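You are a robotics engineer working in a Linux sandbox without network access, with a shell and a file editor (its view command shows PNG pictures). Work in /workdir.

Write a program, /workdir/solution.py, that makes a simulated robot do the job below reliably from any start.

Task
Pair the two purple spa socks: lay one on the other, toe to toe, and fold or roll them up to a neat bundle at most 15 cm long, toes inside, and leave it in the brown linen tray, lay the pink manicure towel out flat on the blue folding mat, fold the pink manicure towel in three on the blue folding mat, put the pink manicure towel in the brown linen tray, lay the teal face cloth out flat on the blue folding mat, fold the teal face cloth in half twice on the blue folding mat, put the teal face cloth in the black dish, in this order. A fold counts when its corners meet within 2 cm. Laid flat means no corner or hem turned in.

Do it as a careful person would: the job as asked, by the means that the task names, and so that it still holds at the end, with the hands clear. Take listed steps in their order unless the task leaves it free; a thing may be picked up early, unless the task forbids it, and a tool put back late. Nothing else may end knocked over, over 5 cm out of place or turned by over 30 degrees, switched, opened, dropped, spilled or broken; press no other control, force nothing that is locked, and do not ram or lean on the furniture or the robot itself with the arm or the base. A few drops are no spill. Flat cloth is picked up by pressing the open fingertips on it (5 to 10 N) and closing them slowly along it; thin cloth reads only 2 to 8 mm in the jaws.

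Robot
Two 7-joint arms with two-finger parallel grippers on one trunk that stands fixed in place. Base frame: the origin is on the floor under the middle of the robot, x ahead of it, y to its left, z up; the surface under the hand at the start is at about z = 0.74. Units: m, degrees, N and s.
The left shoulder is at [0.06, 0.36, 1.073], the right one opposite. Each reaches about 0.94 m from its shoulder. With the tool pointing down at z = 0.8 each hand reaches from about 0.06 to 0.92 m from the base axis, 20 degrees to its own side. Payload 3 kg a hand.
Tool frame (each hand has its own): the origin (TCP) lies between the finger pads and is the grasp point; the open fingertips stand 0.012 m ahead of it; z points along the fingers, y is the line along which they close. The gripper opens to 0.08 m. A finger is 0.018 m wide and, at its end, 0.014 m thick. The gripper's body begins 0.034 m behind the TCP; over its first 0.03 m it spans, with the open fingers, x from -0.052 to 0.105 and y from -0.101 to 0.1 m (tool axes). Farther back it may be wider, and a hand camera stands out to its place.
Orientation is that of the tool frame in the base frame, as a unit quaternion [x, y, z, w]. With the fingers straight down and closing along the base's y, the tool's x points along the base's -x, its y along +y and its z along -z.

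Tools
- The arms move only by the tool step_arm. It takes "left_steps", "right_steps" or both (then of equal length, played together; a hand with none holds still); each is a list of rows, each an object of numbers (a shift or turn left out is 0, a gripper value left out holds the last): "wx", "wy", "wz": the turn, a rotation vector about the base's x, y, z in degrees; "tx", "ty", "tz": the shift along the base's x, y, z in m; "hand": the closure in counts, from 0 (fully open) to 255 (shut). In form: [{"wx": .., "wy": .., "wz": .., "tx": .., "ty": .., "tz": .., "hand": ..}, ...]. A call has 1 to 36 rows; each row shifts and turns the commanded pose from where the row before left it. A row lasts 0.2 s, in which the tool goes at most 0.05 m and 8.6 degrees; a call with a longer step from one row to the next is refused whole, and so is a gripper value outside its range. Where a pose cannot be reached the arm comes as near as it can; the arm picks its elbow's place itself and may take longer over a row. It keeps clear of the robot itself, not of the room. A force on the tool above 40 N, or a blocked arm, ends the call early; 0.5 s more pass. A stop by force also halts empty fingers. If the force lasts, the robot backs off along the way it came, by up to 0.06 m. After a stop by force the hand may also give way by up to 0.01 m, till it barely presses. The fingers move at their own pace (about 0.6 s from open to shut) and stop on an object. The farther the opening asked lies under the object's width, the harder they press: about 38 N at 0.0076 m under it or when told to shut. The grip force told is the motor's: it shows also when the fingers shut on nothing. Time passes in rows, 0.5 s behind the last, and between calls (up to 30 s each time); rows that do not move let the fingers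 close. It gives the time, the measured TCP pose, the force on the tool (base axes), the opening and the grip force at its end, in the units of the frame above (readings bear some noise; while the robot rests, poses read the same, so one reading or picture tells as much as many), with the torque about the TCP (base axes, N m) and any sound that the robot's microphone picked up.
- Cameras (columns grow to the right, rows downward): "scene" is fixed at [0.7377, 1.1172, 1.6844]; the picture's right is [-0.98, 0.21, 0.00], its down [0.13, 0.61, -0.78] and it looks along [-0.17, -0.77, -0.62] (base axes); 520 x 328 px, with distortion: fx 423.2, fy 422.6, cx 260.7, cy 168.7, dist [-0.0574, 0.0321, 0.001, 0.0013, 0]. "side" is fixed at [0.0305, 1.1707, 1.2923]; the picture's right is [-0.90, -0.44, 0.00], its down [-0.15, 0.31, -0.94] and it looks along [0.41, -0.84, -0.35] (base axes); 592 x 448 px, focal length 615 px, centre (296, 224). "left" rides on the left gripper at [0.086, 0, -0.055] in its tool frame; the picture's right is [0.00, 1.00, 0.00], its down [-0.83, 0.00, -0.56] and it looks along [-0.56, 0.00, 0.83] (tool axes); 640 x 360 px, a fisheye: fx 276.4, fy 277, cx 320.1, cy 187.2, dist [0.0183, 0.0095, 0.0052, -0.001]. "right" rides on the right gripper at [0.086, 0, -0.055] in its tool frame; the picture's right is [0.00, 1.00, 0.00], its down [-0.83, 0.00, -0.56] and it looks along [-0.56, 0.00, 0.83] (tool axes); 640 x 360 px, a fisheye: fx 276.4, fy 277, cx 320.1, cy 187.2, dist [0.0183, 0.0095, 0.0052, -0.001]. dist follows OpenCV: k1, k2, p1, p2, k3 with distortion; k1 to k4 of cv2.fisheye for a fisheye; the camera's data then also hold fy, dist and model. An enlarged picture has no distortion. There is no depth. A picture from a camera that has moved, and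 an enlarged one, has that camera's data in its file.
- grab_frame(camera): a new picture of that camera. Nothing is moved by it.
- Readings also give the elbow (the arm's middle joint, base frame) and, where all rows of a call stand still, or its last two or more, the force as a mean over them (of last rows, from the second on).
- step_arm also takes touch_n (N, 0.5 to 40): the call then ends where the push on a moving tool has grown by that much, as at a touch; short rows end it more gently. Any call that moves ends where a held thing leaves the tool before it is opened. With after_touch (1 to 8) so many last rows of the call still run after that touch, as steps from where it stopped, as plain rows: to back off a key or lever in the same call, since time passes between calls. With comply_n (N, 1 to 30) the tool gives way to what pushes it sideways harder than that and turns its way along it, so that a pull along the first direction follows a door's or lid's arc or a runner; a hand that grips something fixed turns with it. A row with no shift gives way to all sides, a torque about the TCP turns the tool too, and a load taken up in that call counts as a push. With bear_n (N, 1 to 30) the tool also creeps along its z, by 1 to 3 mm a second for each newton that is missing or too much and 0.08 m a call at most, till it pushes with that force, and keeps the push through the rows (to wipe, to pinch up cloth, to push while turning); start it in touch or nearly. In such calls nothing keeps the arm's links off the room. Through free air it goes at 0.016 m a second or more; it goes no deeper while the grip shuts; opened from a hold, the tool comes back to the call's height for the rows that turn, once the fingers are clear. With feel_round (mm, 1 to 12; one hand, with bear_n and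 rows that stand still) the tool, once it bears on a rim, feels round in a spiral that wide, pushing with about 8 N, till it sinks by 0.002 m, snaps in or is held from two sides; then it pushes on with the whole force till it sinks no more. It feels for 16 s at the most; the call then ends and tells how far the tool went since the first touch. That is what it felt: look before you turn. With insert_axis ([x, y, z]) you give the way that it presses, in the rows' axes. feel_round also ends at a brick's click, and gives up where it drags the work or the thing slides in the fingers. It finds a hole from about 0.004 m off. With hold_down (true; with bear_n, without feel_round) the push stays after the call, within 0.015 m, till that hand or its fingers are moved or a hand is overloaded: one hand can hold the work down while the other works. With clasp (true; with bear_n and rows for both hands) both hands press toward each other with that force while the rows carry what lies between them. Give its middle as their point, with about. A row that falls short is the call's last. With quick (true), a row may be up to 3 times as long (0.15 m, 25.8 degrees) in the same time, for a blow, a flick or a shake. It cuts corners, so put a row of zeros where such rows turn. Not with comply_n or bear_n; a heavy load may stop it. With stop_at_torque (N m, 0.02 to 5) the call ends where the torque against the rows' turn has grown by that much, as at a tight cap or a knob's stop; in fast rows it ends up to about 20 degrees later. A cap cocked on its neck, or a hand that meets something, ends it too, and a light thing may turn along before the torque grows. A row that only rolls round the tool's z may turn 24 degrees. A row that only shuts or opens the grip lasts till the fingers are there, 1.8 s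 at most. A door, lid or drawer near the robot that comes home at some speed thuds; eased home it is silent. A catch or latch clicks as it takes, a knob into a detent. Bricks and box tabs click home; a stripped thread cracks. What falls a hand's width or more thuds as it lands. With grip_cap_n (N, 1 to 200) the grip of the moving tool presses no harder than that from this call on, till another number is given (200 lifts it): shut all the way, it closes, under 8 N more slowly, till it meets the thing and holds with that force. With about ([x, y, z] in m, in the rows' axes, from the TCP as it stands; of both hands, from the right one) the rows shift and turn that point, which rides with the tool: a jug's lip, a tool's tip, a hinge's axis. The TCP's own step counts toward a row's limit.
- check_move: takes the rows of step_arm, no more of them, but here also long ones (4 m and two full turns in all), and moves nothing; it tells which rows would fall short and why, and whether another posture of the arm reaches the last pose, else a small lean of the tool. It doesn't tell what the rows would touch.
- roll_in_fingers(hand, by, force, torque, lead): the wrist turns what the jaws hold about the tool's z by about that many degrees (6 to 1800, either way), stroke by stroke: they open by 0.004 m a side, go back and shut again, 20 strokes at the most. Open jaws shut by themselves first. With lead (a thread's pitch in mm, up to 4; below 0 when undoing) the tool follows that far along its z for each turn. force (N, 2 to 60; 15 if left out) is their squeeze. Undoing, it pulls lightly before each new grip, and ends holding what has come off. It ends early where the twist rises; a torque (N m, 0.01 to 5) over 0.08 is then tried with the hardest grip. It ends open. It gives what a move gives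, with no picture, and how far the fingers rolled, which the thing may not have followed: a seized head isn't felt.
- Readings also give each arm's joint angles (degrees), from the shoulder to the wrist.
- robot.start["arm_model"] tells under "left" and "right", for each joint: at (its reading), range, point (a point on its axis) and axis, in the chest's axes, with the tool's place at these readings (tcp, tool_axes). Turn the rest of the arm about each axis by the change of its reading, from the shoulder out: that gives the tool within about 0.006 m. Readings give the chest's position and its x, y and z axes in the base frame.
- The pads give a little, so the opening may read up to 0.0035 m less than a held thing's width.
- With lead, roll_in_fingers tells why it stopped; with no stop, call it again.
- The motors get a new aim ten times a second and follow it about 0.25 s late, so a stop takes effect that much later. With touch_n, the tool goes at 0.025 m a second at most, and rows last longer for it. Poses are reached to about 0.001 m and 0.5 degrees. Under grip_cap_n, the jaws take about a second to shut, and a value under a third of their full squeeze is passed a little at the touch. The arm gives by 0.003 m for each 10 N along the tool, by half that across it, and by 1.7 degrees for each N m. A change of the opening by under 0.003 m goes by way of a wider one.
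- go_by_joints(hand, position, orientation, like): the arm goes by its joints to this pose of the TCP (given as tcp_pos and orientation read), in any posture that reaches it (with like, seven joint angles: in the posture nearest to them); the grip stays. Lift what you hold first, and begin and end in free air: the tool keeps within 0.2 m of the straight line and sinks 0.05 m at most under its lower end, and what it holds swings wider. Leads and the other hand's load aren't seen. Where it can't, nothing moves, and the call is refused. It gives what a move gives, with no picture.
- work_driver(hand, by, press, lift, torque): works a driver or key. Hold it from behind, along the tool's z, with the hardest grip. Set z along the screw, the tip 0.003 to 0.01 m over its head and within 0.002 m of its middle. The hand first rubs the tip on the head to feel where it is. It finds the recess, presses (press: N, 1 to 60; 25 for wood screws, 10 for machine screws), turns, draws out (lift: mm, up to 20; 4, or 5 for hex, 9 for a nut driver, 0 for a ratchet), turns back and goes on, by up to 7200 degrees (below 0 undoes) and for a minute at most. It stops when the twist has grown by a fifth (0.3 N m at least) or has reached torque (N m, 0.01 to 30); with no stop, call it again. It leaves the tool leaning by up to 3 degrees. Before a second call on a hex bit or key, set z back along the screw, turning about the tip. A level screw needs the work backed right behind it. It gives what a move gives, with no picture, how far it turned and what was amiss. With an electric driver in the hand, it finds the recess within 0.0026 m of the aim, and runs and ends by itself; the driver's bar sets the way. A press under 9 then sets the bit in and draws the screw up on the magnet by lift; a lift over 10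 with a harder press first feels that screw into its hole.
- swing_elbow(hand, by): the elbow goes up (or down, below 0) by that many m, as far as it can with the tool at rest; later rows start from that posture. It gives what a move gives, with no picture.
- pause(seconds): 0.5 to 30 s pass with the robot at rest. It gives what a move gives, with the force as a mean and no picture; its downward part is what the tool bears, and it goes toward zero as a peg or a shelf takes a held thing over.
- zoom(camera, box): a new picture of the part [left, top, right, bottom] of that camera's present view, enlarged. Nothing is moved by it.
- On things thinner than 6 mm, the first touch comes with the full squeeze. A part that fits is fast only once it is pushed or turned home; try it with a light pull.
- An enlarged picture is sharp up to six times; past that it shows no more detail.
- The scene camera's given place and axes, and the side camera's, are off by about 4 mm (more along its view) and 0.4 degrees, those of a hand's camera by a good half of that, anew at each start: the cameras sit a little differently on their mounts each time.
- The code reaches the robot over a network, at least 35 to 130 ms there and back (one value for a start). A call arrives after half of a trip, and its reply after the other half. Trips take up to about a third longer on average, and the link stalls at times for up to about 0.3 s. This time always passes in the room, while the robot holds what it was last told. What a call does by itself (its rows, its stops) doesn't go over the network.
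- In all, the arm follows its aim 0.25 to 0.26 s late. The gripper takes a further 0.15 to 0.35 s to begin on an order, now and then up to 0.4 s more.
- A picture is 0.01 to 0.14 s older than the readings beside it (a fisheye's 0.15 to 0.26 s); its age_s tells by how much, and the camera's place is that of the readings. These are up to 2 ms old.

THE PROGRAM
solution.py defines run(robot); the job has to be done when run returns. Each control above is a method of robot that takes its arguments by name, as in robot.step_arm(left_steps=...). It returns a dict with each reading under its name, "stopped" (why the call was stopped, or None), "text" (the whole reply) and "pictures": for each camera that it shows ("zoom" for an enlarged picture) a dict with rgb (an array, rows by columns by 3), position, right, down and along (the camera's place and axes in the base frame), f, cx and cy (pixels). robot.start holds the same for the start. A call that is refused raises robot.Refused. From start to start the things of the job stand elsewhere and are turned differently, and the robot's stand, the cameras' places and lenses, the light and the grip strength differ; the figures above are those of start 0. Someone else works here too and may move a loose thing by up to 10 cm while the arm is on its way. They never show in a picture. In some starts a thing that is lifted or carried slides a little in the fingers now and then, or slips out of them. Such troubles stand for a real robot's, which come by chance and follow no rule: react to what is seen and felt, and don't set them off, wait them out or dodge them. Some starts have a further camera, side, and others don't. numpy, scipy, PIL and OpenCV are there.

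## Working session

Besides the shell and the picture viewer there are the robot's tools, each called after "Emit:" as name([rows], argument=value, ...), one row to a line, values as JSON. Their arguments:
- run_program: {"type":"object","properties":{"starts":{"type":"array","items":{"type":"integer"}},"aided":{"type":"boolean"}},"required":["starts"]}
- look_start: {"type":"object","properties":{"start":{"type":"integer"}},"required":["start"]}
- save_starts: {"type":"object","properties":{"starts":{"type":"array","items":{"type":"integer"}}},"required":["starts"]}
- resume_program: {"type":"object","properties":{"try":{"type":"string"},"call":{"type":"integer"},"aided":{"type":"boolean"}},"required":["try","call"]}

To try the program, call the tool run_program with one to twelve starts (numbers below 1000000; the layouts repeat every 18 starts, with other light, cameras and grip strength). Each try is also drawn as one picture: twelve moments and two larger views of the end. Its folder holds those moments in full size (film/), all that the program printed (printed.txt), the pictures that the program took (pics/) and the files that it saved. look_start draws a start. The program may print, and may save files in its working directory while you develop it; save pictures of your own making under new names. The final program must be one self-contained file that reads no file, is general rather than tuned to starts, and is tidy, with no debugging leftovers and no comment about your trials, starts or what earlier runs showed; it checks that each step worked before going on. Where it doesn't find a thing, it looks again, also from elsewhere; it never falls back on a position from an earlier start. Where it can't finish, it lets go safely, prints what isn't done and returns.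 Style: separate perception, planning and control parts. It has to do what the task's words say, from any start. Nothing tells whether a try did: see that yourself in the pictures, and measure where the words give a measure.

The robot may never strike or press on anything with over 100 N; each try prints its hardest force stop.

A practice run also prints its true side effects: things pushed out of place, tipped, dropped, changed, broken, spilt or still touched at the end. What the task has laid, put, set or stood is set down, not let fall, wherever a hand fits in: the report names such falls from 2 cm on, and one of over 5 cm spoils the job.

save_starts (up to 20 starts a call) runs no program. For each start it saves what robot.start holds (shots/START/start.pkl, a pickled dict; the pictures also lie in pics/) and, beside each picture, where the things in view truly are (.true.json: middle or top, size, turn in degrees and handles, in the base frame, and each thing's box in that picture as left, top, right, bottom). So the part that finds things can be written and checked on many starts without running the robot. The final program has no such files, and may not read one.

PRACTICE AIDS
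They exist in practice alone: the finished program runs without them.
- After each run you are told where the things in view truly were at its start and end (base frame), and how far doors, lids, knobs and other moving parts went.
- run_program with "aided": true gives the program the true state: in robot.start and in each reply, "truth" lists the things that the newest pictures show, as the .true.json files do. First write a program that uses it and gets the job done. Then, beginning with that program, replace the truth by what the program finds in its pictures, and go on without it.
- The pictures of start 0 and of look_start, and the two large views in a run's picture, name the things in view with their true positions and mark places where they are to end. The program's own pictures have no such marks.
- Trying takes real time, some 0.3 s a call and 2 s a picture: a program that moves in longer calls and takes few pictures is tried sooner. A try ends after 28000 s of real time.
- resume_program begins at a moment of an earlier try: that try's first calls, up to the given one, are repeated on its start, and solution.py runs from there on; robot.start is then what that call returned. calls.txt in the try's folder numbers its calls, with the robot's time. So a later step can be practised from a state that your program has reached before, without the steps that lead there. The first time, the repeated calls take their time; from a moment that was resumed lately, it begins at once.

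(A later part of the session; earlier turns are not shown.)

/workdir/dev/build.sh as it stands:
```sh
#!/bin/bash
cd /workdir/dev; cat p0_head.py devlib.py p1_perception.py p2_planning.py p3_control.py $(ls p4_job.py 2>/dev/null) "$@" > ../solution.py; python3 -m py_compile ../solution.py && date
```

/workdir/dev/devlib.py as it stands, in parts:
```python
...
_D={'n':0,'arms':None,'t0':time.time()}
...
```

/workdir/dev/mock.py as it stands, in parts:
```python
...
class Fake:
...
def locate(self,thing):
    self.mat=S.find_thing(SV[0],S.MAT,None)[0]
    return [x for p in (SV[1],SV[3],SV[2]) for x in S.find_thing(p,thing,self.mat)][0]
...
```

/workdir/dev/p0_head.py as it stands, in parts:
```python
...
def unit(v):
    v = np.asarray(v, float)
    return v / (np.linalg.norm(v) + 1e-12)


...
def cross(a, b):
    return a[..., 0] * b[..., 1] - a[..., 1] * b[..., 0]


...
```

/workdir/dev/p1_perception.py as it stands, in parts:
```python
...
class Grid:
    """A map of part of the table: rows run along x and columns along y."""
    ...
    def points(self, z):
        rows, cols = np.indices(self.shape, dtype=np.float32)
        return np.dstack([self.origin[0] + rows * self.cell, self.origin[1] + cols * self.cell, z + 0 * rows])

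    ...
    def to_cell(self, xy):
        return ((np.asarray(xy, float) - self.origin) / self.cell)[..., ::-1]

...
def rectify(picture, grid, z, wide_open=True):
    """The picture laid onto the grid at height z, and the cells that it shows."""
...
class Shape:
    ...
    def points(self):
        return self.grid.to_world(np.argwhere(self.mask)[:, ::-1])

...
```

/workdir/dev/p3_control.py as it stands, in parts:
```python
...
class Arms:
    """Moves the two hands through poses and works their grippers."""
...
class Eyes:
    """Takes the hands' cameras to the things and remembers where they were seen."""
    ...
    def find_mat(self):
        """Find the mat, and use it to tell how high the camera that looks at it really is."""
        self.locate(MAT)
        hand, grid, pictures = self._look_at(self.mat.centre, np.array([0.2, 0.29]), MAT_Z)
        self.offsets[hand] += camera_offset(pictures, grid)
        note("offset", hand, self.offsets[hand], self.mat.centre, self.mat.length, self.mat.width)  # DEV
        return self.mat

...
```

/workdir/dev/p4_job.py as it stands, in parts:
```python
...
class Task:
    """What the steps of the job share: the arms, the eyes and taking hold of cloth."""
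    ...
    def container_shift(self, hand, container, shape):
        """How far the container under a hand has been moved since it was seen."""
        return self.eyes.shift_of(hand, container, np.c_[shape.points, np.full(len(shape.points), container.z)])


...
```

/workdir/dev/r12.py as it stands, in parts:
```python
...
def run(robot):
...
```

Emit:
run_program(starts=[0,1,2,3,4,5,7,9,12,13,15,17], aided=true)

```text
start 0: the program ran to its end; ended at 4 s after 4 calls; force stops 0; side effects: none; picture: runs/013_start0/film.png
truly, at the start (base frame, m): brown linen tray top [0.469, -0.494, 0.744], turned 6.0 degrees; purple spa sock middle [0.521, 0.444, 0.743]; purple spa sock middle [0.52, 0.319, 0.743]; pink manicure towel middle [0.761, 0.143, 0.763]; blue folding mat top [0.48, -0.03, 0.743], turned -90.0 degrees; teal face cloth middle [0.805, -0.108, 0.759]; black dish top [0.798, -0.37, 0.744], turned 60.0 degrees; brown linen tray middle [0.469, -0.494, 0.755], turned 6.0 degrees; black dish middle [0.798, -0.37, 0.752], turned 60.0 degrees
truly, at the end (base frame, m): brown linen tray top [0.469, -0.494, 0.744], turned 6.0 degrees; purple spa sock middle [0.521, 0.444, 0.743]; purple spa sock middle [0.52, 0.319, 0.743]; pink manicure towel middle [0.761, 0.143, 0.763]; blue folding mat top [0.48, -0.03, 0.743], turned -90.0 degrees; teal face cloth middle [0.805, -0.108, 0.759]; black dish top [0.798, -0.37, 0.744], turned 60.0 degrees; brown linen tray middle [0.469, -0.494, 0.755], turned 6.0 degrees

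start 1: the program ran to its end; ended at 4 s after 4 calls; force stops 0; side effects: none; picture: runs/013_start1/film.png
truly, at the start (base frame, m): brown linen tray top [0.425, -0.445, 0.744], turned -90.0 degrees; purple spa sock middle [0.471, 0.444, 0.743]; purple spa sock middle [0.469, 0.319, 0.743]; pink manicure towel middle [0.711, 0.144, 0.763]; blue folding mat top [0.43, -0.03, 0.743], turned -90.0 degrees; teal face cloth middle [0.704, -0.082, 0.758]; black dish top [0.79, -0.332, 0.744], turned 136.0 degrees; black dish middle [0.79, -0.332, 0.752], turned 136.0 degrees; brown linen tray middle [0.425, -0.445, 0.755], turned -90.0 degrees
truly, at the end (base frame, m): brown linen tray top [0.425, -0.445, 0.744], turned -90.0 degrees; purple spa sock middle [0.471, 0.444, 0.743]; purple spa sock middle [0.469, 0.319, 0.743]; pink manicure towel middle [0.711, 0.144, 0.763]; blue folding mat top [0.43, -0.03, 0.743], turned -90.0 degrees; teal face cloth middle [0.704, -0.082, 0.758]; black dish top [0.79, -0.332, 0.744], turned 136.0 degrees; brown linen tray middle [0.425, -0.445, 0.755], turned -90.0 degrees

start 2: the program ran to its end; ended at 4 s after 4 calls; force stops 0; side effects: none; picture: runs/013_start2/film.png
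truly, at the start (base frame, m): brown linen tray top [0.457, -0.391, 0.744], turned -179.0 degrees; purple spa sock middle [0.521, 0.494, 0.743]; purple spa sock middle [0.519, 0.369, 0.743]; pink manicure towel middle [0.818, 0.236, 0.762]; blue folding mat top [0.48, 0.02, 0.743], turned -90.0 degrees; teal face cloth middle [0.793, -0.073, 0.757]; black dish top [0.815, -0.354, 0.744], turned -90.0 degrees; brown linen tray middle [0.457, -0.391, 0.755], turned -179.0 degrees
truly, at the end (base frame, m): brown linen tray top [0.457, -0.391, 0.744], turned -179.0 degrees; purple spa sock middle [0.521, 0.494, 0.743]; purple spa sock middle [0.519, 0.369, 0.743]; pink manicure towel middle [0.818, 0.236, 0.762]; blue folding mat top [0.48, 0.02, 0.743], turned -90.0 degrees; teal face cloth middle [0.793, -0.073, 0.757]; black dish top [0.815, -0.354, 0.744], turned -90.0 degrees; brown linen tray middle [0.457, -0.391, 0.755], turned -179.0 degrees

start 3: the program ran to its end; ended at 4 s after 4 calls; force stops 0; side effects: none; picture: runs/013_start3/film.png
truly, at the start (base frame, m): brown linen tray top [0.425, -0.545, 0.744], turned -90.0 degrees; purple spa sock middle [0.471, 0.344, 0.743]; purple spa sock middle [0.469, 0.219, 0.743]; pink manicure towel middle [0.711, 0.044, 0.763]; blue folding mat top [0.43, -0.13, 0.743], turned -90.0 degrees; teal face cloth middle [0.718, -0.185, 0.757]; black dish top [0.782, -0.42, 0.744], turned 93.0 degrees; brown linen tray middle [0.425, -0.545, 0.755], turned -90.0 degrees; black dish middle [0.782, -0.42, 0.752], turned 93.0 degrees
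truly, at the end (base frame, m): brown linen tray top [0.425, -0.545, 0.744], turned -90.0 degrees; purple spa sock middle [0.471, 0.344, 0.743]; purple spa sock middle [0.469, 0.219, 0.743]; pink manicure towel middle [0.711, 0.044, 0.763]; blue folding mat top [0.43, -0.13, 0.743], turned -90.0 degrees; teal face cloth middle [0.718, -0.185, 0.757]; black dish top [0.782, -0.42, 0.744], turned 93.0 degrees; brown linen tray middle [0.425, -0.545, 0.755], turned -90.0 degrees

start 4: the program ran to its end; ended at 4 s after 4 calls; force stops 0; side effects: none; picture: runs/013_start4/film.png
truly, at the start (base frame, m): brown linen tray top [0.425, -0.445, 0.744], turned -90.0 degrees; purple spa sock middle [0.471, 0.444, 0.743]; purple spa sock middle [0.47, 0.319, 0.743]; pink manicure towel middle [0.711, 0.143, 0.763]; blue folding mat top [0.43, -0.03, 0.743], turned -90.0 degrees; teal face cloth middle [0.725, -0.109, 0.759]; black dish top [0.751, -0.37, 0.744], turned -158.0 degrees; brown linen tray middle [0.425, -0.445, 0.755], turned -90.0 degrees
truly, at the end (base frame, m): brown linen tray top [0.425, -0.445, 0.744], turned -90.0 degrees; purple spa sock middle [0.471, 0.444, 0.743]; purple spa sock middle [0.47, 0.319, 0.743]; pink manicure towel middle [0.711, 0.143, 0.763]; blue folding mat top [0.43, -0.03, 0.743], turned -90.0 degrees; teal face cloth middle [0.725, -0.109, 0.759]; black dish top [0.751, -0.37, 0.744], turned -158.0 degrees; brown linen tray middle [0.425, -0.445, 0.755], turned -90.0 degrees

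start 5: the program ran to its end; ended at 4 s after 4 calls; force stops 0; side effects: none; picture: runs/013_start5/film.png
truly, at the start (base frame, m): brown linen tray top [0.425, -0.445, 0.744], turned -90.0 degrees; purple spa sock middle [0.471, 0.444, 0.743]; purple spa sock middle [0.469, 0.319, 0.743]; pink manicure towel middle [0.711, 0.144, 0.763]; blue folding mat top [0.43, -0.03, 0.743], turned -90.0 degrees; teal face cloth middle [0.73, -0.114, 0.758]; black dish top [0.754, -0.412, 0.744], turned -109.0 degrees; brown linen tray middle [0.425, -0.445, 0.755], turned -90.0 degrees
truly, at the end (base frame, m): brown linen tray top [0.425, -0.445, 0.744], turned -90.0 degrees; purple spa sock middle [0.471, 0.444, 0.743]; purple spa sock middle [0.469, 0.319, 0.743]; pink manicure towel middle [0.711, 0.144, 0.763]; blue folding mat top [0.43, -0.03, 0.743], turned -90.0 degrees; teal face cloth middle [0.73, -0.114, 0.758]; black dish top [0.754, -0.412, 0.744], turned -109.0 degrees; brown linen tray middle [0.425, -0.445, 0.755], turned -90.0 degrees

start 7: the program ran to its end; ended at 5 s after 4 calls; force stops 0; side effects: none; picture: runs/013_start7/film.png
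truly, at the start (base frame, m): brown linen tray top [0.432, -0.414, 0.744], turned -180.0 degrees; purple spa sock middle [0.521, 0.494, 0.743]; purple spa sock middle [0.519, 0.369, 0.743]; pink manicure towel middle [0.761, 0.194, 0.763]; blue folding mat top [0.48, 0.02, 0.743], turned -90.0 degrees; teal face cloth middle [0.754, -0.056, 0.757]; black dish top [0.804, -0.343, 0.744], turned 165.0 degrees; black dish middle [0.804, -0.343, 0.752], turned 165.0 degrees; brown linen tray middle [0.432, -0.414, 0.755], turned -180.0 degrees
truly, at the end (base frame, m): brown linen tray top [0.432, -0.414, 0.744], turned -180.0 degrees; purple spa sock middle [0.521, 0.494, 0.743]; purple spa sock middle [0.519, 0.369, 0.743]; pink manicure towel middle [0.761, 0.194, 0.763]; blue folding mat top [0.48, 0.02, 0.743], turned -90.0 degrees; teal face cloth middle [0.754, -0.056, 0.757]; black dish top [0.804, -0.343, 0.744], turned 165.0 degrees; brown linen tray middle [0.432, -0.414, 0.755], turned -180.0 degrees

start 9: the program ran to its end; ended at 4 s after 4 calls; force stops 0; side effects: none; picture: runs/013_start9/film.png
truly, at the start (base frame, m): brown linen tray top [0.425, -0.445, 0.744], turned -90.0 degrees; purple spa sock middle [0.471, 0.444, 0.743]; purple spa sock middle [0.47, 0.319, 0.743]; pink manicure towel middle [0.773, 0.175, 0.762]; blue folding mat top [0.43, -0.03, 0.743], turned -90.0 degrees; teal face cloth middle [0.775, -0.064, 0.757]; black dish top [0.725, -0.402, 0.744], turned 14.0 degrees; brown linen tray middle [0.425, -0.445, 0.755], turned -90.0 degrees
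truly, at the end (base frame, m): brown linen tray top [0.425, -0.445, 0.744], turned -90.0 degrees; purple spa sock middle [0.471, 0.444, 0.743]; purple spa sock middle [0.47, 0.319, 0.743]; pink manicure towel middle [0.773, 0.175, 0.762]; blue folding mat top [0.43, -0.03, 0.743], turned -90.0 degrees; teal face cloth middle [0.775, -0.064, 0.757]; black dish top [0.725, -0.402, 0.744], turned 14.0 degrees; brown linen tray middle [0.425, -0.445, 0.755], turned -90.0 degrees

start 12: the program ran to its end; ended at 4 s after 4 calls; force stops 0; side effects: none; picture: runs/013_start12/film.png
truly, at the start (base frame, m): brown linen tray top [0.425, -0.495, 0.744], turned -90.0 degrees; purple spa sock middle [0.471, 0.394, 0.743]; purple spa sock middle [0.469, 0.269, 0.743]; pink manicure towel middle [0.77, 0.108, 0.763]; blue folding mat top [0.43, -0.08, 0.743], turned -90.0 degrees; teal face cloth middle [0.763, -0.182, 0.757]; black dish top [0.756, -0.463, 0.744], turned -158.0 degrees; brown linen tray middle [0.425, -0.495, 0.755], turned -90.0 degrees; black dish middle [0.756, -0.463, 0.752], turned -158.0 degrees
truly, at the end (base frame, m): brown linen tray top [0.425, -0.495, 0.744], turned -90.0 degrees; purple spa sock middle [0.471, 0.394, 0.743]; purple spa sock middle [0.469, 0.269, 0.743]; pink manicure towel middle [0.77, 0.108, 0.763]; blue folding mat top [0.43, -0.08, 0.743], turned -90.0 degrees; teal face cloth middle [0.763, -0.182, 0.757]; black dish top [0.756, -0.463, 0.744], turned -158.0 degrees; brown linen tray middle [0.425, -0.495, 0.755], turned -90.0 degrees

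start 13: the program ran to its end; ended at 5 s after 4 calls; force stops 0; side effects: none; picture: runs/013_start13/film.png
truly, at the start (base frame, m): brown linen tray top [0.481, -0.552, 0.744], turned -92.0 degrees; purple spa sock middle [0.521, 0.394, 0.743]; purple spa sock middle [0.52, 0.269, 0.743]; pink manicure towel middle [0.761, 0.093, 0.763]; blue folding mat top [0.48, -0.08, 0.743], turned -90.0 degrees; teal face cloth middle [0.771, -0.164, 0.757]; black dish top [0.843, -0.431, 0.744], turned -9.0 degrees; brown linen tray middle [0.481, -0.552, 0.755], turned -92.0 degrees; black dish middle [0.843, -0.431, 0.752], turned -9.0 degrees
truly, at the end (base frame, m): brown linen tray top [0.481, -0.552, 0.744], turned -92.0 degrees; purple spa sock middle [0.521, 0.394, 0.743]; purple spa sock middle [0.52, 0.269, 0.743]; pink manicure towel middle [0.761, 0.093, 0.763]; blue folding mat top [0.48, -0.08, 0.743], turned -90.0 degrees; teal face cloth middle [0.771, -0.164, 0.757]; black dish top [0.843, -0.431, 0.744], turned -9.0 degrees; brown linen tray middle [0.481, -0.552, 0.755], turned -92.0 degrees

start 15: the program ran to its end; ended at 4 s after 4 calls; force stops 0; side effects: none; picture: runs/013_start15/film.png
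truly, at the start (base frame, m): brown linen tray top [0.475, -0.495, 0.744], turned -90.0 degrees; purple spa sock middle [0.521, 0.394, 0.743]; purple spa sock middle [0.52, 0.269, 0.743]; pink manicure towel middle [0.761, 0.093, 0.763]; blue folding mat top [0.48, -0.08, 0.743], turned -90.0 degrees; teal face cloth middle [0.745, -0.145, 0.757]; black dish top [0.836, -0.426, 0.744], turned 90.0 degrees; brown linen tray middle [0.475, -0.495, 0.755], turned -90.0 degrees
truly, at the end (base frame, m): brown linen tray top [0.475, -0.495, 0.744], turned -90.0 degrees; purple spa sock middle [0.521, 0.394, 0.743]; purple spa sock middle [0.52, 0.269, 0.743]; pink manicure towel middle [0.761, 0.093, 0.763]; blue folding mat top [0.48, -0.08, 0.743], turned -90.0 degrees; teal face cloth middle [0.745, -0.145, 0.757]; black dish top [0.836, -0.426, 0.744], turned 90.0 degrees; brown linen tray middle [0.475, -0.495, 0.755], turned -90.0 degrees

start 17: the program ran to its end; ended at 4 s after 4 calls; force stops 0; side effects: none; picture: runs/013_start17/film.png
truly, at the start (base frame, m): brown linen tray top [0.425, -0.495, 0.744], turned -90.0 degrees; purple spa sock middle [0.471, 0.394, 0.743]; purple spa sock middle [0.47, 0.269, 0.743]; pink manicure towel middle [0.758, 0.119, 0.761]; blue folding mat top [0.43, -0.08, 0.743], turned -90.0 degrees; teal face cloth middle [0.72, -0.129, 0.756]; black dish top [0.739, -0.41, 0.744], turned -70.0 degrees; brown linen tray middle [0.425, -0.495, 0.755], turned -90.0 degrees; black dish middle [0.739, -0.41, 0.752], turned -70.0 degrees
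truly, at the end (base frame, m): brown linen tray top [0.425, -0.495, 0.744], turned -90.0 degrees; purple spa sock middle [0.471, 0.394, 0.743]; purple spa sock middle [0.47, 0.269, 0.743]; pink manicure towel middle [0.758, 0.119, 0.761]; blue folding mat top [0.43, -0.08, 0.743], turned -90.0 degrees; teal face cloth middle [0.72, -0.129, 0.756]; black dish top [0.739, -0.41, 0.744], turned -70.0 degrees; brown linen tray middle [0.425, -0.495, 0.755], turned -90.0 degrees
```

```bash
cd /workdir; ls runs; cat runs/013_start0/log.txt; cat runs/013_start0/calls.txt | cut -c1-300; ls runs/012* | head; cat runs/012_start0/log.txt | head
```

```text
002_start0
003_start0
003_start1
003_start4
003_start5
004_start0
004_start1
004_start10
004_start12
004_start13
004_start17
004_start2
004_start3
004_start5
004_start6
004_start7
004_start9
005_start0
005_start1
005_start10
005_start12
005_start16
005_start17
005_start2
005_start3
005_start5
005_start6
005_start7
005_start9
006_start3
007_start3
008_start0
008_start1
008_start2
008_start3
008_start4
008_start5
009_start0
009_start1
009_start10
009_start11
009_start2
009_start3
009_start4
009_start5
009_start6
009_start7
009_start8
009_start9
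010_start0
010_start1
010_start10
010_start11
010_start2
010_start3
010_start4
010_start5
010_start6
010_start7
010_start8
010_start9
011_start0
011_start1
011_start12
011_start13
011_start16
011_start17
011_start2
011_start3
011_start4
011_start7
011_start8
011_start9
013_start0
013_start1
013_start12
013_start13
013_start15
013_start17
013_start2
013_start3
013_start4
013_start5
013_start7
013_start9
[0|0s] Traceback (most recent call last):
  File "solution.py", line 1809, in run
    eyes.find_mat()
    ~~~~~~~~~~~~~^^
  File "solution.py", line 1296, in find_mat
    self.locate(MAT)
    ~~~~~~~~~~~^^^^^
  File "solution.py", line 1270, in locate
    places = [self.windows[thing][0]] * (thing in self.windows) + self.SEARCH
              ~~~~~~~~~~~~^^^^^^^
KeyError: Thing(name='blue folding mat', colour='blue', length=0.48, width=0.34, z=0.743, rigid=True)

1 0.1 s check_move
2 2.2 s step_arm
3 2.3 s check_move
4 4.2 s step_armls: cannot access 'runs/012*': No such file or directory
cat: runs/012_start0/log.txt: No such file or directory
```

```bash
cd /workdir/dev && python3 - <<'E'
s=open('p3_control.py').read()
s=s.replace("places = [self.windows[thing][0]] * (thing in self.windows) + self.SEARCH","places = ([self.windows[thing][0]] if thing in self.windows else []) + self.SEARCH")
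open('p3_control.py','w').write(s)
E
./build.sh r12.py; cat mock.py
```

```text
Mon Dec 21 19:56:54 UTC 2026
"""Dry run of solution.py with a kinematic stand-in; looks replay stored pictures."""
import sys,os,pickle,glob,numpy as np,shutil
from scipy.spatial.transform import Rotation as R
class Fake:
    class Refused(Exception): pass
    def __init__(s,n):
        s.start=pickle.load(open('/workdir/shots/%d/start.pkl'%(n%18),'rb')); s.s={k:v for k,v in s.start.items() if k!='pictures'}; s.calls=0
    def step_arm(s,**k):
        s.calls+=1
        for h in ('left','right'):
            rows=k.get(h+'_steps') or []; assert len(rows)<=36
            for r in rows:
                t=np.array([r.get(a,0) for a in ('tx','ty','tz')]); w=np.array([r.get(a,0) for a in ('wx','wy','wz')])
                assert np.linalg.norm(t)<=0.0501 and np.linalg.norm(w)<=8.6,(t,w)
                s.s[h+'_tcp_pos']=list(s.s[h+'_tcp_pos']+t); s.s[h+'_orientation']=list((R.from_rotvec(w,degrees=True)*R.from_quat(s.s[h+'_orientation'])).as_quat())
                if 'hand' in r: s.s[h+'_opening']=max(0.009,0.08*(1-r['hand']/255))
            if rows: s.s[h+'_wrist_force']=[0,0,k.get('bear_n',0)]; s.s[h+'_grip_force']=30; n=len(rows)
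        s.s['clock']+=n*0.2+0.5
        return dict(s.s,stopped=None,text='',pictures={})
    def check_move(s,**k):
        assert all(len(v)<=36 for v in k.values()),[len(v) for v in k.values()]
        return {'text':'every row is in reach'}
    def swing_elbow(s,**k): return dict(s.s)
    def grab_frame(s,camera): return {'pictures':{camera:s.start['pictures'][camera]}}
    def zoom(s,camera,box): return {'pictures':{'zoom':s.start['pictures'][camera]}}
n=int(sys.argv[1]); d='/tmp/mock_start%d'%n; shutil.rmtree(d,ignore_errors=True); os.makedirs(d); os.chdir(d)
sys.path.insert(0,'/workdir'); import solution as S
Q={}
for a in sys.argv[2:]:
    for f in sorted(glob.glob('/workdir/runs/%s/d*.pkl'%a)):
        c=f.rsplit('_',1)[1][:-4]
        if c in S.COLOURS: Q.setdefault(c,[]).append(f)
SV=pickle.load(open('/workdir/runs/009_start%d/d001_survey.pkl'%(n%18 if n%18<12 else 0),'rb'))
def locate(self,thing):
    self.mat=S.find_thing(SV[0],S.MAT,None)[0]
    return [x for p in (SV[1],SV[3],SV[2]) for x in S.find_thing(p,thing,self.mat)][0]
def watch(self,thing,stereo=True):
    self._look_at(self.mat.centre,np.array([0.2,0.2]),0.745); colour=thing.colour
    f=Q[colour].pop(0) if len(Q[colour])>1 else Q[colour][0]; S.note('  <',f[-24:])
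    p,m,h,z=pickle.load(open(f,'rb')); S._D['T']=[np.zeros((4,3))]; return S.see_cloths(p,S.Grid(m,np.array(h),0.001),z,colour)
S.Eyes.locate=locate; S.Eyes.watch=watch; S.Eyes.shift_of=lambda *a:np.zeros(2); S.Arms.elbow_lean=lambda *a:0
r=Fake(n); S.run(r); print(open('log.txt').read()); print('calls',r.calls)
```

```bash
cd /workdir/dev && cat > mock2.py <<'E'
"""Planar renderer: exercises Eyes for real on an orthophoto of a start."""
import sys,os,pickle,glob,numpy as np,shutil,cv2
from scipy.spatial.transform import Rotation as R
src=open('/workdir/dev/mock.py').read().split("n=int(sys.argv[1])")[0]; exec(src)
n=int(sys.argv[1]); d='/tmp/mock_start%d'%n; shutil.rmtree(d,ignore_errors=True); os.makedirs(d); os.chdir(d)
sys.path.insert(0,'/workdir'); import solution as S
SV=pickle.load(open('/workdir/runs/009_start%d/d001_survey.pkl'%n,'rb'))
G=S.Grid((0.63,0),np.array([0.5,0.9]),0.0015); O=np.full(G.shape+(3,),150,np.uint8); best=np.full(G.shape,9.)
for p in SV:
    rgb,seen=S.rectify(p,G,0.75); dd=np.linalg.norm(G.points(0.75)-p['position'],axis=2); m=seen&(dd<best); O[m]=rgb[m]; best[m]=dd[m]
class F2(Fake):
    def cam(s,h):
        r=R.from_quat(s.s[h+'_orientation']); a=r.apply(S.CAMERA_AXES_IN_TOOL)
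        return dict(s.start['pictures'][h],position=np.array(s.s[h+'_tcp_pos'])+r.apply(S.CAMERA_IN_TOOL),right=a[0],down=a[1],along=a[2])
    def rays(s,c,u,v):
        x,y=(u-c['cx'])/c['f'],(v-c['cy'])/c.get('fy',c['f'])
        if c.get('model')=='fisheye':
            t=np.hypot(x,y)+1e-9; th=t/(1+0.02*t*t); x,y,z=x/t*np.sin(th),y/t*np.sin(th),np.cos(th)
        else: z=1+0*x
        return x[...,None]*c['right']+y[...,None]*c['down']+z[...,None]*c['along']
    def render(s,c,H,W):
        v,u=np.indices((H,W)).astype(float); r=s.rays(c,u,v); k=(0.745-c['position'][2])/np.minimum(r[...,2],-1e-3)
        q=G.to_cell(c['position'][:2]+r[...,:2]*k[...,None]).astype(np.float32)
        return dict(c,rgb=cv2.remap(O,q[...,0],q[...,1],cv2.INTER_LINEAR,borderValue=(150,150,150)))
    def grab_frame(s,camera):
        return {'pictures':{camera:s.render(s.cam(camera),360,640) if camera in S.HANDS else s.start['pictures'][camera]}}
    def zoom(s,camera,box):
        assert box[2]>box[0] and box[3]>box[1],box
        if camera not in S.HANDS: return Fake.zoom(s,camera,box)
        c=s.cam(camera); a=S.unit(s.rays(c,np.array((box[0]+box[2])/2),np.array((box[1]+box[3])/2))); rt=S.unit(c['right']-a*(a@c['right']))
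        z=dict(position=c['position'],along=a,right=rt,down=np.cross(a,rt),f=276*700/max(box[2]-box[0],box[3]-box[1])*0.8,cx=400,cy=400)
        return {'pictures':{'zoom':s.render(z,800,800)}}
_st=Fake.step_arm
def st(s,**k):
    if s.s['clock']>float(sys.argv[2]): raise RuntimeError('mock end')
    return _st(s,**k)
F2.step_arm=st; S.Arms.elbow_lean=lambda *a:0; S._D['T']=[np.zeros((4,3))]
r=F2(n)
try:
    if len(sys.argv)>3:
        arms=S.Arms(r); eyes=S.Eyes(r,arms); eyes.find_mat()
        for t in (S.TRAY,S.DISH):
            sh=eyes.locate(t); print(t.name,sh.centre,sh.length,sh.width); print(S.Task(arms,eyes,S.SOCKS).container_shift('right',t,sh))
    else: S.run(r)
except RuntimeError: pass
print(open('log.txt').read()); print('calls',r.calls)
E
python3 mock2.py 4 60 | cut -c1-220 | tail -40; python3 mock2.py 1 50 | cut -c1-220| tail -30;  python3 mock2.py 1 100 x | cut -c1-220| tail -30
```

```text
[7|2s] offset left 0.0019751615166613457 [ 0.4335 -0.03  ] 0.48299986267089845 0.3359999542236328
[7|2s] STEP pair the two purple spa socks
[12|3s] cut off
[15|4s] cut off
[19|5s] cut off
[22|6s] pic 1 purple_pairing
[22|6s] TRUE purple []
[22|6s] socks [(0.0276, 0.7447), (0.0274, 0.7447)] 2
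[29|6s] pinch {'left': (0.7615, 0.009, 30, 7.0)}
[42|7s] cut off
[46|8s] cut off
[49|9s] cut off
[53|9s] pic 2 purple_pairing
[53|9s] TRUE purple []
[53|9s] socks [(0.0276, 0.7447), (0.0274, 0.7447)] 2
[59|10s] pinch {'left': (0.7615, 0.009, 30, 7.0)}
[65|10s] Traceback (most recent call last):
  File "/workdir/solution.py", line 1815, in run
    for n,step in enumerate(t.steps()):
                  ~~~~~~~~~^^^^^^^^^^^
  File "/workdir/solution.py", line 1389, in steps
    pair = self.pair_up()
  File "/workdir/solution.py", line 1409, in pair_up
    self.move_end(top.cuff, top.leg, top.toe, base.cuff + base.leg * 0.008, base.leg, base, 0.045)
    ~~~~~~~~~~~~~^^^^^^^^^^^^^^^^^^^^^^^^^^^^^^^^^^^^^^^^^^^^^^^^^^^^^^^^^^^^^^^^^^^^^^^^^^^^^^^^^
  File "/workdir/solution.py", line 1433, in move_end
    self.arms.smooth_off([self.HAND], goal_outward, opening + 0.005)
    ~~~~~~~~~~~~~~~~~~~~^^^^^^^^^^^^^^^^^^^^^^^^^^^^^^^^^^^^^^^^^^^^
  File "/workdir/solution.py", line 1197, in smooth_off
    self._step({hand: [{}] * 3 for hand in hands}, bear_n=3.0)
    ~~~~~~~~~~^^^^^^^^^^^^^^^^^^^^^^^^^^^^^^^^^^^^^^^^^^^^^^^^
  File "/workdir/solution.py", line 1043, in _step
    reply = self.robot.step_arm(**{hand + "_steps": r for hand, r in rows.items()}, **options)
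  File "/workdir/dev/mock2.py", line 35, in st
    if s.s['clock']>float(sys.argv[2]): raise RuntimeError('mock end')
                                        ^^^^^^^^^^^^^^^^^^^^^^^^^^^^^^
RuntimeError: mock end


calls 32
[51|4s] pinch {'right': (0.7645, 0.009, 30, 7.0)}
[51|4s] Traceback (most recent call last):
  File "/workdir/solution.py", line 1810, in run
    if s in FACE: face_trial(arms,eyes,FACE.index(s))
                  ~~~~~~~~~~^^^^^^^^^^^^^^^^^^^^^^^^^
  File "/workdir/solution.py", line 1789, in face_trial
    o=t.lay_flat(); note('FLAT',skew)
  File "/workdir/solution.py", line 1585, in lay_flat
    laid_way = self.open_up(cloth, place, stuck and len(shares) % 2 == 0)
  File "/workdir/solution.py", line 1611, in open_up
    self.unfurl(replace(grip, point=grip.point + corner.inward * self.chance.uniform(0.012, 0.025)), place, 7.0)
    ~~~~~~~~~~~^^^^^^^^^^^^^^^^^^^^^^^^^^^^^^^^^^^^^^^^^^^^^^^^^^^^^^^^^^^^^^^^^^^^^^^^^^^^^^^^^^^^^^^^^^^^^^^^^
  File "/workdir/solution.py", line 1624, in unfurl
    if self.arms.carry({hand: path[:2]}, 0.24, settle=1) and self.arms.carry({hand: path[2:]}, 0.2):
       ~~~~~~~~~~~~~~~^^^^^^^^^^^^^^^^^^^^^^^^^^^^^^^^^^
  File "/workdir/solution.py", line 1178, in carry
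    if self.move(paths, speed, settle=settle) and all(self.holds(hand) for hand in paths):
       ~~~~~~~~~^^^^^^^^^^^^^^^^^^^^^^^^^^^^^
  File "/workdir/solution.py", line 1073, in move
    if not self._step({hand: r[first:first + MOST_ROWS] for hand, r in rows.items()}, **options):
           ~~~~~~~~~~^^^^^^^^^^^^^^^^^^^^^^^^^^^^^^^^^^^^^^^^^^^^^^^^^^^^^^^^^^^^^^^^^^^^^^^^^^^
  File "/workdir/solution.py", line 1043, in _step
    reply = self.robot.step_arm(**{hand + "_steps": r for hand, r in rows.items()}, **options)
  File "/workdir/dev/mock2.py", line 35, in st
    if s.s['clock']>float(sys.argv[2]): raise RuntimeError('mock end')
                                        ^^^^^^^^^^^^^^^^^^^^^^^^^^^^^^
RuntimeError: mock end


calls 25
brown linen tray [ 0.423 -0.45 ] 0.30900000000000005 0.28500000000000003
[0. 0.]
black dish [ 0.7905 -0.3275] 0.19886736968951219 0.1984903276492711
[0. 0.]
[7|2s] offset left 0.0020196713739097562 [ 0.4335 -0.0315] 0.47999986267089856 0.34199995422363283
[10|2s] displacement brown [-0.003  0.003] gain 8.7
[14|3s] displacement black [0. 0.] gain 0.0

calls 6
```

```bash
cd /workdir/dev && python3 mock2.py 4 25 >/dev/null; python3 - <<'E'
import sys,pickle,glob,numpy as np,cv2
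sys.path.insert(0,'/workdir'); import solution as S
ims=[]
for f in sorted(glob.glob('/tmp/mock_start4/d*purple.pkl'))[:4]:
    p,m,h,z=pickle.load(open(f,'rb')); g=S.Grid(m,np.array(h),0.001); rgb,seen=S.rectify(p[0],g,z); rgb[~seen]//=3; print(m,h,p[0]['position'],p[0]['along'])
    ims.append(cv2.resize(rgb,(400,400)))
cv2.imwrite('/workdir/v/a.png',np.hstack(ims)[...,::-1])
E
```

```text
[0.4785 0.3741] [0.23   0.2027] [0.4785 0.3741 1.238 ] [-0.0209 -0.0057 -0.9998]
[0.4725 0.3794] [0.23  0.229] [0.4725 0.3793 1.238 ] [-0.0209 -0.0183 -0.9996]
[0.4725 0.3784] [0.23  0.228] [0.4725 0.3783 1.238 ] [-0.0209 -0.0147 -0.9997]
[0.4725 0.3789] [0.23   0.2285] [0.4725 0.3788 1.238 ] [-0.0209 -0.0165 -0.9996]
```

View /workdir/v/a.png

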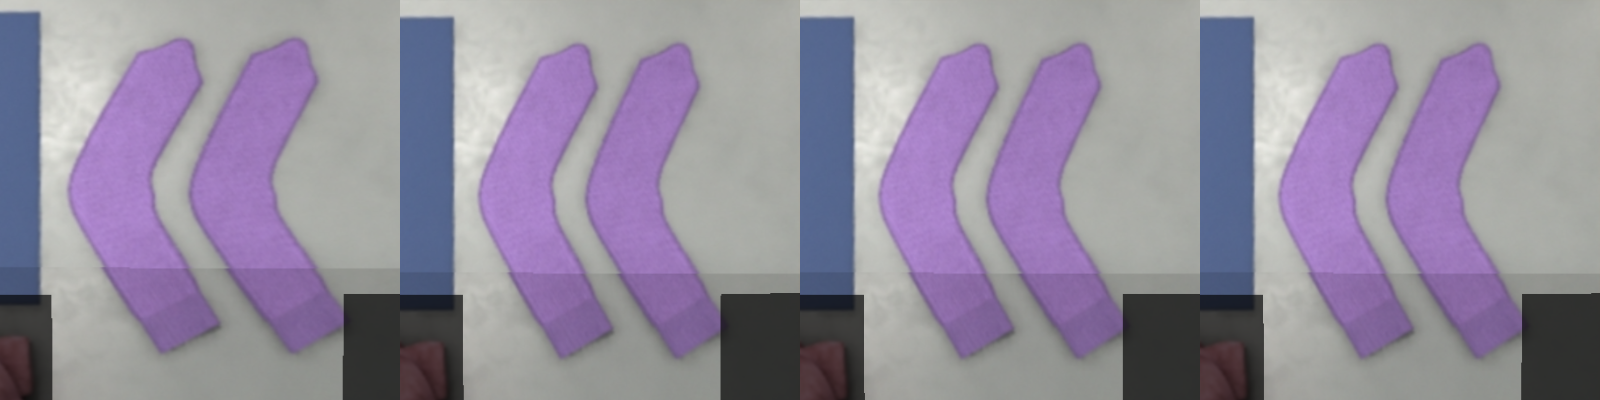

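```bash
cd /workdir/dev && python3 - <<'E'
import sys,pickle,glob,numpy as np,cv2
sys.path.insert(0,'/workdir'); import solution as S
np.set_printoptions(precision=3,suppress=True)
for f in sorted(glob.glob('/workdir/runs/009_start4/d*purple.pkl'))[:2]+sorted(glob.glob('/workdir/runs/011_start4/d*pink.pkl'))[:2]:
    p,m,h,z=pickle.load(open(f,'rb'))
    for q in p: print(m,h,q['position'],q['along'],q['down'],q['f'],q['cx'],q['cy'],q['rgb'].shape,q.get('model'))
E
grep -n "clear_of\|finger" old_p1.py old_p3.py | head -20
```

```text
[0.47 0.39] (0.22, 0.2) [0.469 0.39  1.214] [ 0.218  0.004 -0.976] [0.976 0.006 0.218] 633.3 337.5 518.3 (640, 640, 3) None
[ 0.43 -0.03] (0.16, 0.25) [ 0.43  -0.031  1.093] [ 0.213  0.004 -0.977] [0.977 0.004 0.213] 385.4 333.8 453.6 (640, 640, 3) None
[0.711 0.143] (0.16, 0.18) [0.651 0.144 1.087] [ 0.374 -0.001 -0.927] [ 0.927 -0.001  0.375] 512.3 341.4 503.8 (640, 640, 3) None
[0.711 0.143] (0.16, 0.18) [0.65  0.243 1.086] [ 0.376  0.007 -0.927] [0.927 0.002 0.376] 498.6 535.4 521.4 (640, 640, 3) None
[ 0.43 -0.03] (0.2, 0.27) [ 0.429 -0.029  1.172] [ 0.212 -0.001 -0.977] [0.977 0.005 0.212] 436.8 331.9 463.2 (640, 640, 3) None
[ 0.43 -0.03] (0.2, 0.27) [0.43  0.07  1.172] [ 0.214  0.    -0.977] [ 0.977 -0.006  0.214] 433.3 461.2 479.8 (640, 640, 3) None
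old_p1.py:35:def clear_of_fingers(picture, points):
old_p1.py:36:    """Which points a hand camera sees past its own open fingers."""
old_p1.py:72:        seen &= clear_of_fingers(picture, points)
old_p3.py:125:        """Creep down till the fingertips bear on what lies under them."""
old_p3.py:133:        """Press the open fingertips on the cloth and sweep the outer ones up to the inner ones."""
```

```bash
cd /workdir/dev && python3 - <<'E'
s=open('mock2.py').read()
a=s.index("        c=s.cam(camera); a=S.unit"); b=s.index("_st=Fake.step_arm")
s=s[:a]+"""        c=s.cam(camera); u,v=np.meshgrid(np.linspace(box[0],box[2],5),np.linspace(box[1],box[3],5)); r=s.rays(c,u,v); x,y=r@c['right']/(r@c['along']),r@c['down']/(r@c['along'])
        f=640/max(np.ptp(x),np.ptp(y)); z=dict(position=c['position'],along=c['along'],right=c['right'],down=c['down'],f=f,cx=320-f*(x.max()+x.min())/2,cy=320-f*(y.max()+y.min())/2)
        return {'pictures':{'zoom':s.render(z,640,640)}}
"""+s[b:]
open('mock2.py','w').write(s)
E
python3 mock2.py 4 40 | cut -c1-220 | grep -v '^ ' | tail; python3 mock2.py 1 50 | cut -c1-220| grep -v '^ '| tail -30
```

```text
[19|3s] pinch {'left': (0.7615, 0.009, 30, 7.0)}
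[32|4s] pic 2 purple_pairing
[32|4s] TRUE purple []
[32|4s] socks [(0.0276, 0.743), (0.0274, 0.743)] 2
[39|4s] pinch {'left': (0.7615, 0.009, 30, 7.0)}
[44|4s] Traceback (most recent call last):
RuntimeError: mock end


calls 20
[7|2s] offset left 0.00216463984482671 [ 0.4335 -0.0315] 0.47999986267089856 0.34199995422363283
[10|2s] pic 1 teal_look
[10|2s] TRUE teal []
[10|2s] flat? 0.326 [0.152 0.174 0.101 0.224] stray 0.0268 ridge 0.0005 base 0.7428 [0, 9, 29, 38, 2, 0]
[18|2s] pinch {'left': (0.7645, 0.009, 30, 7.0)}
[33|3s] cut off
[42|4s] pic 2 teal_unfurled
[42|4s] TRUE teal []
[42|4s] flat? 0.327 [0.152 0.174 0.101 0.225] stray 0.0271 ridge 0.0003 base 0.7428 [0, 5, 33, 47, 4, 0]
[48|5s] pinch {'left': (0.7645, 0.009, 30, 7.0)}
[52|5s] Traceback (most recent call last):
RuntimeError: mock end


calls 24
```

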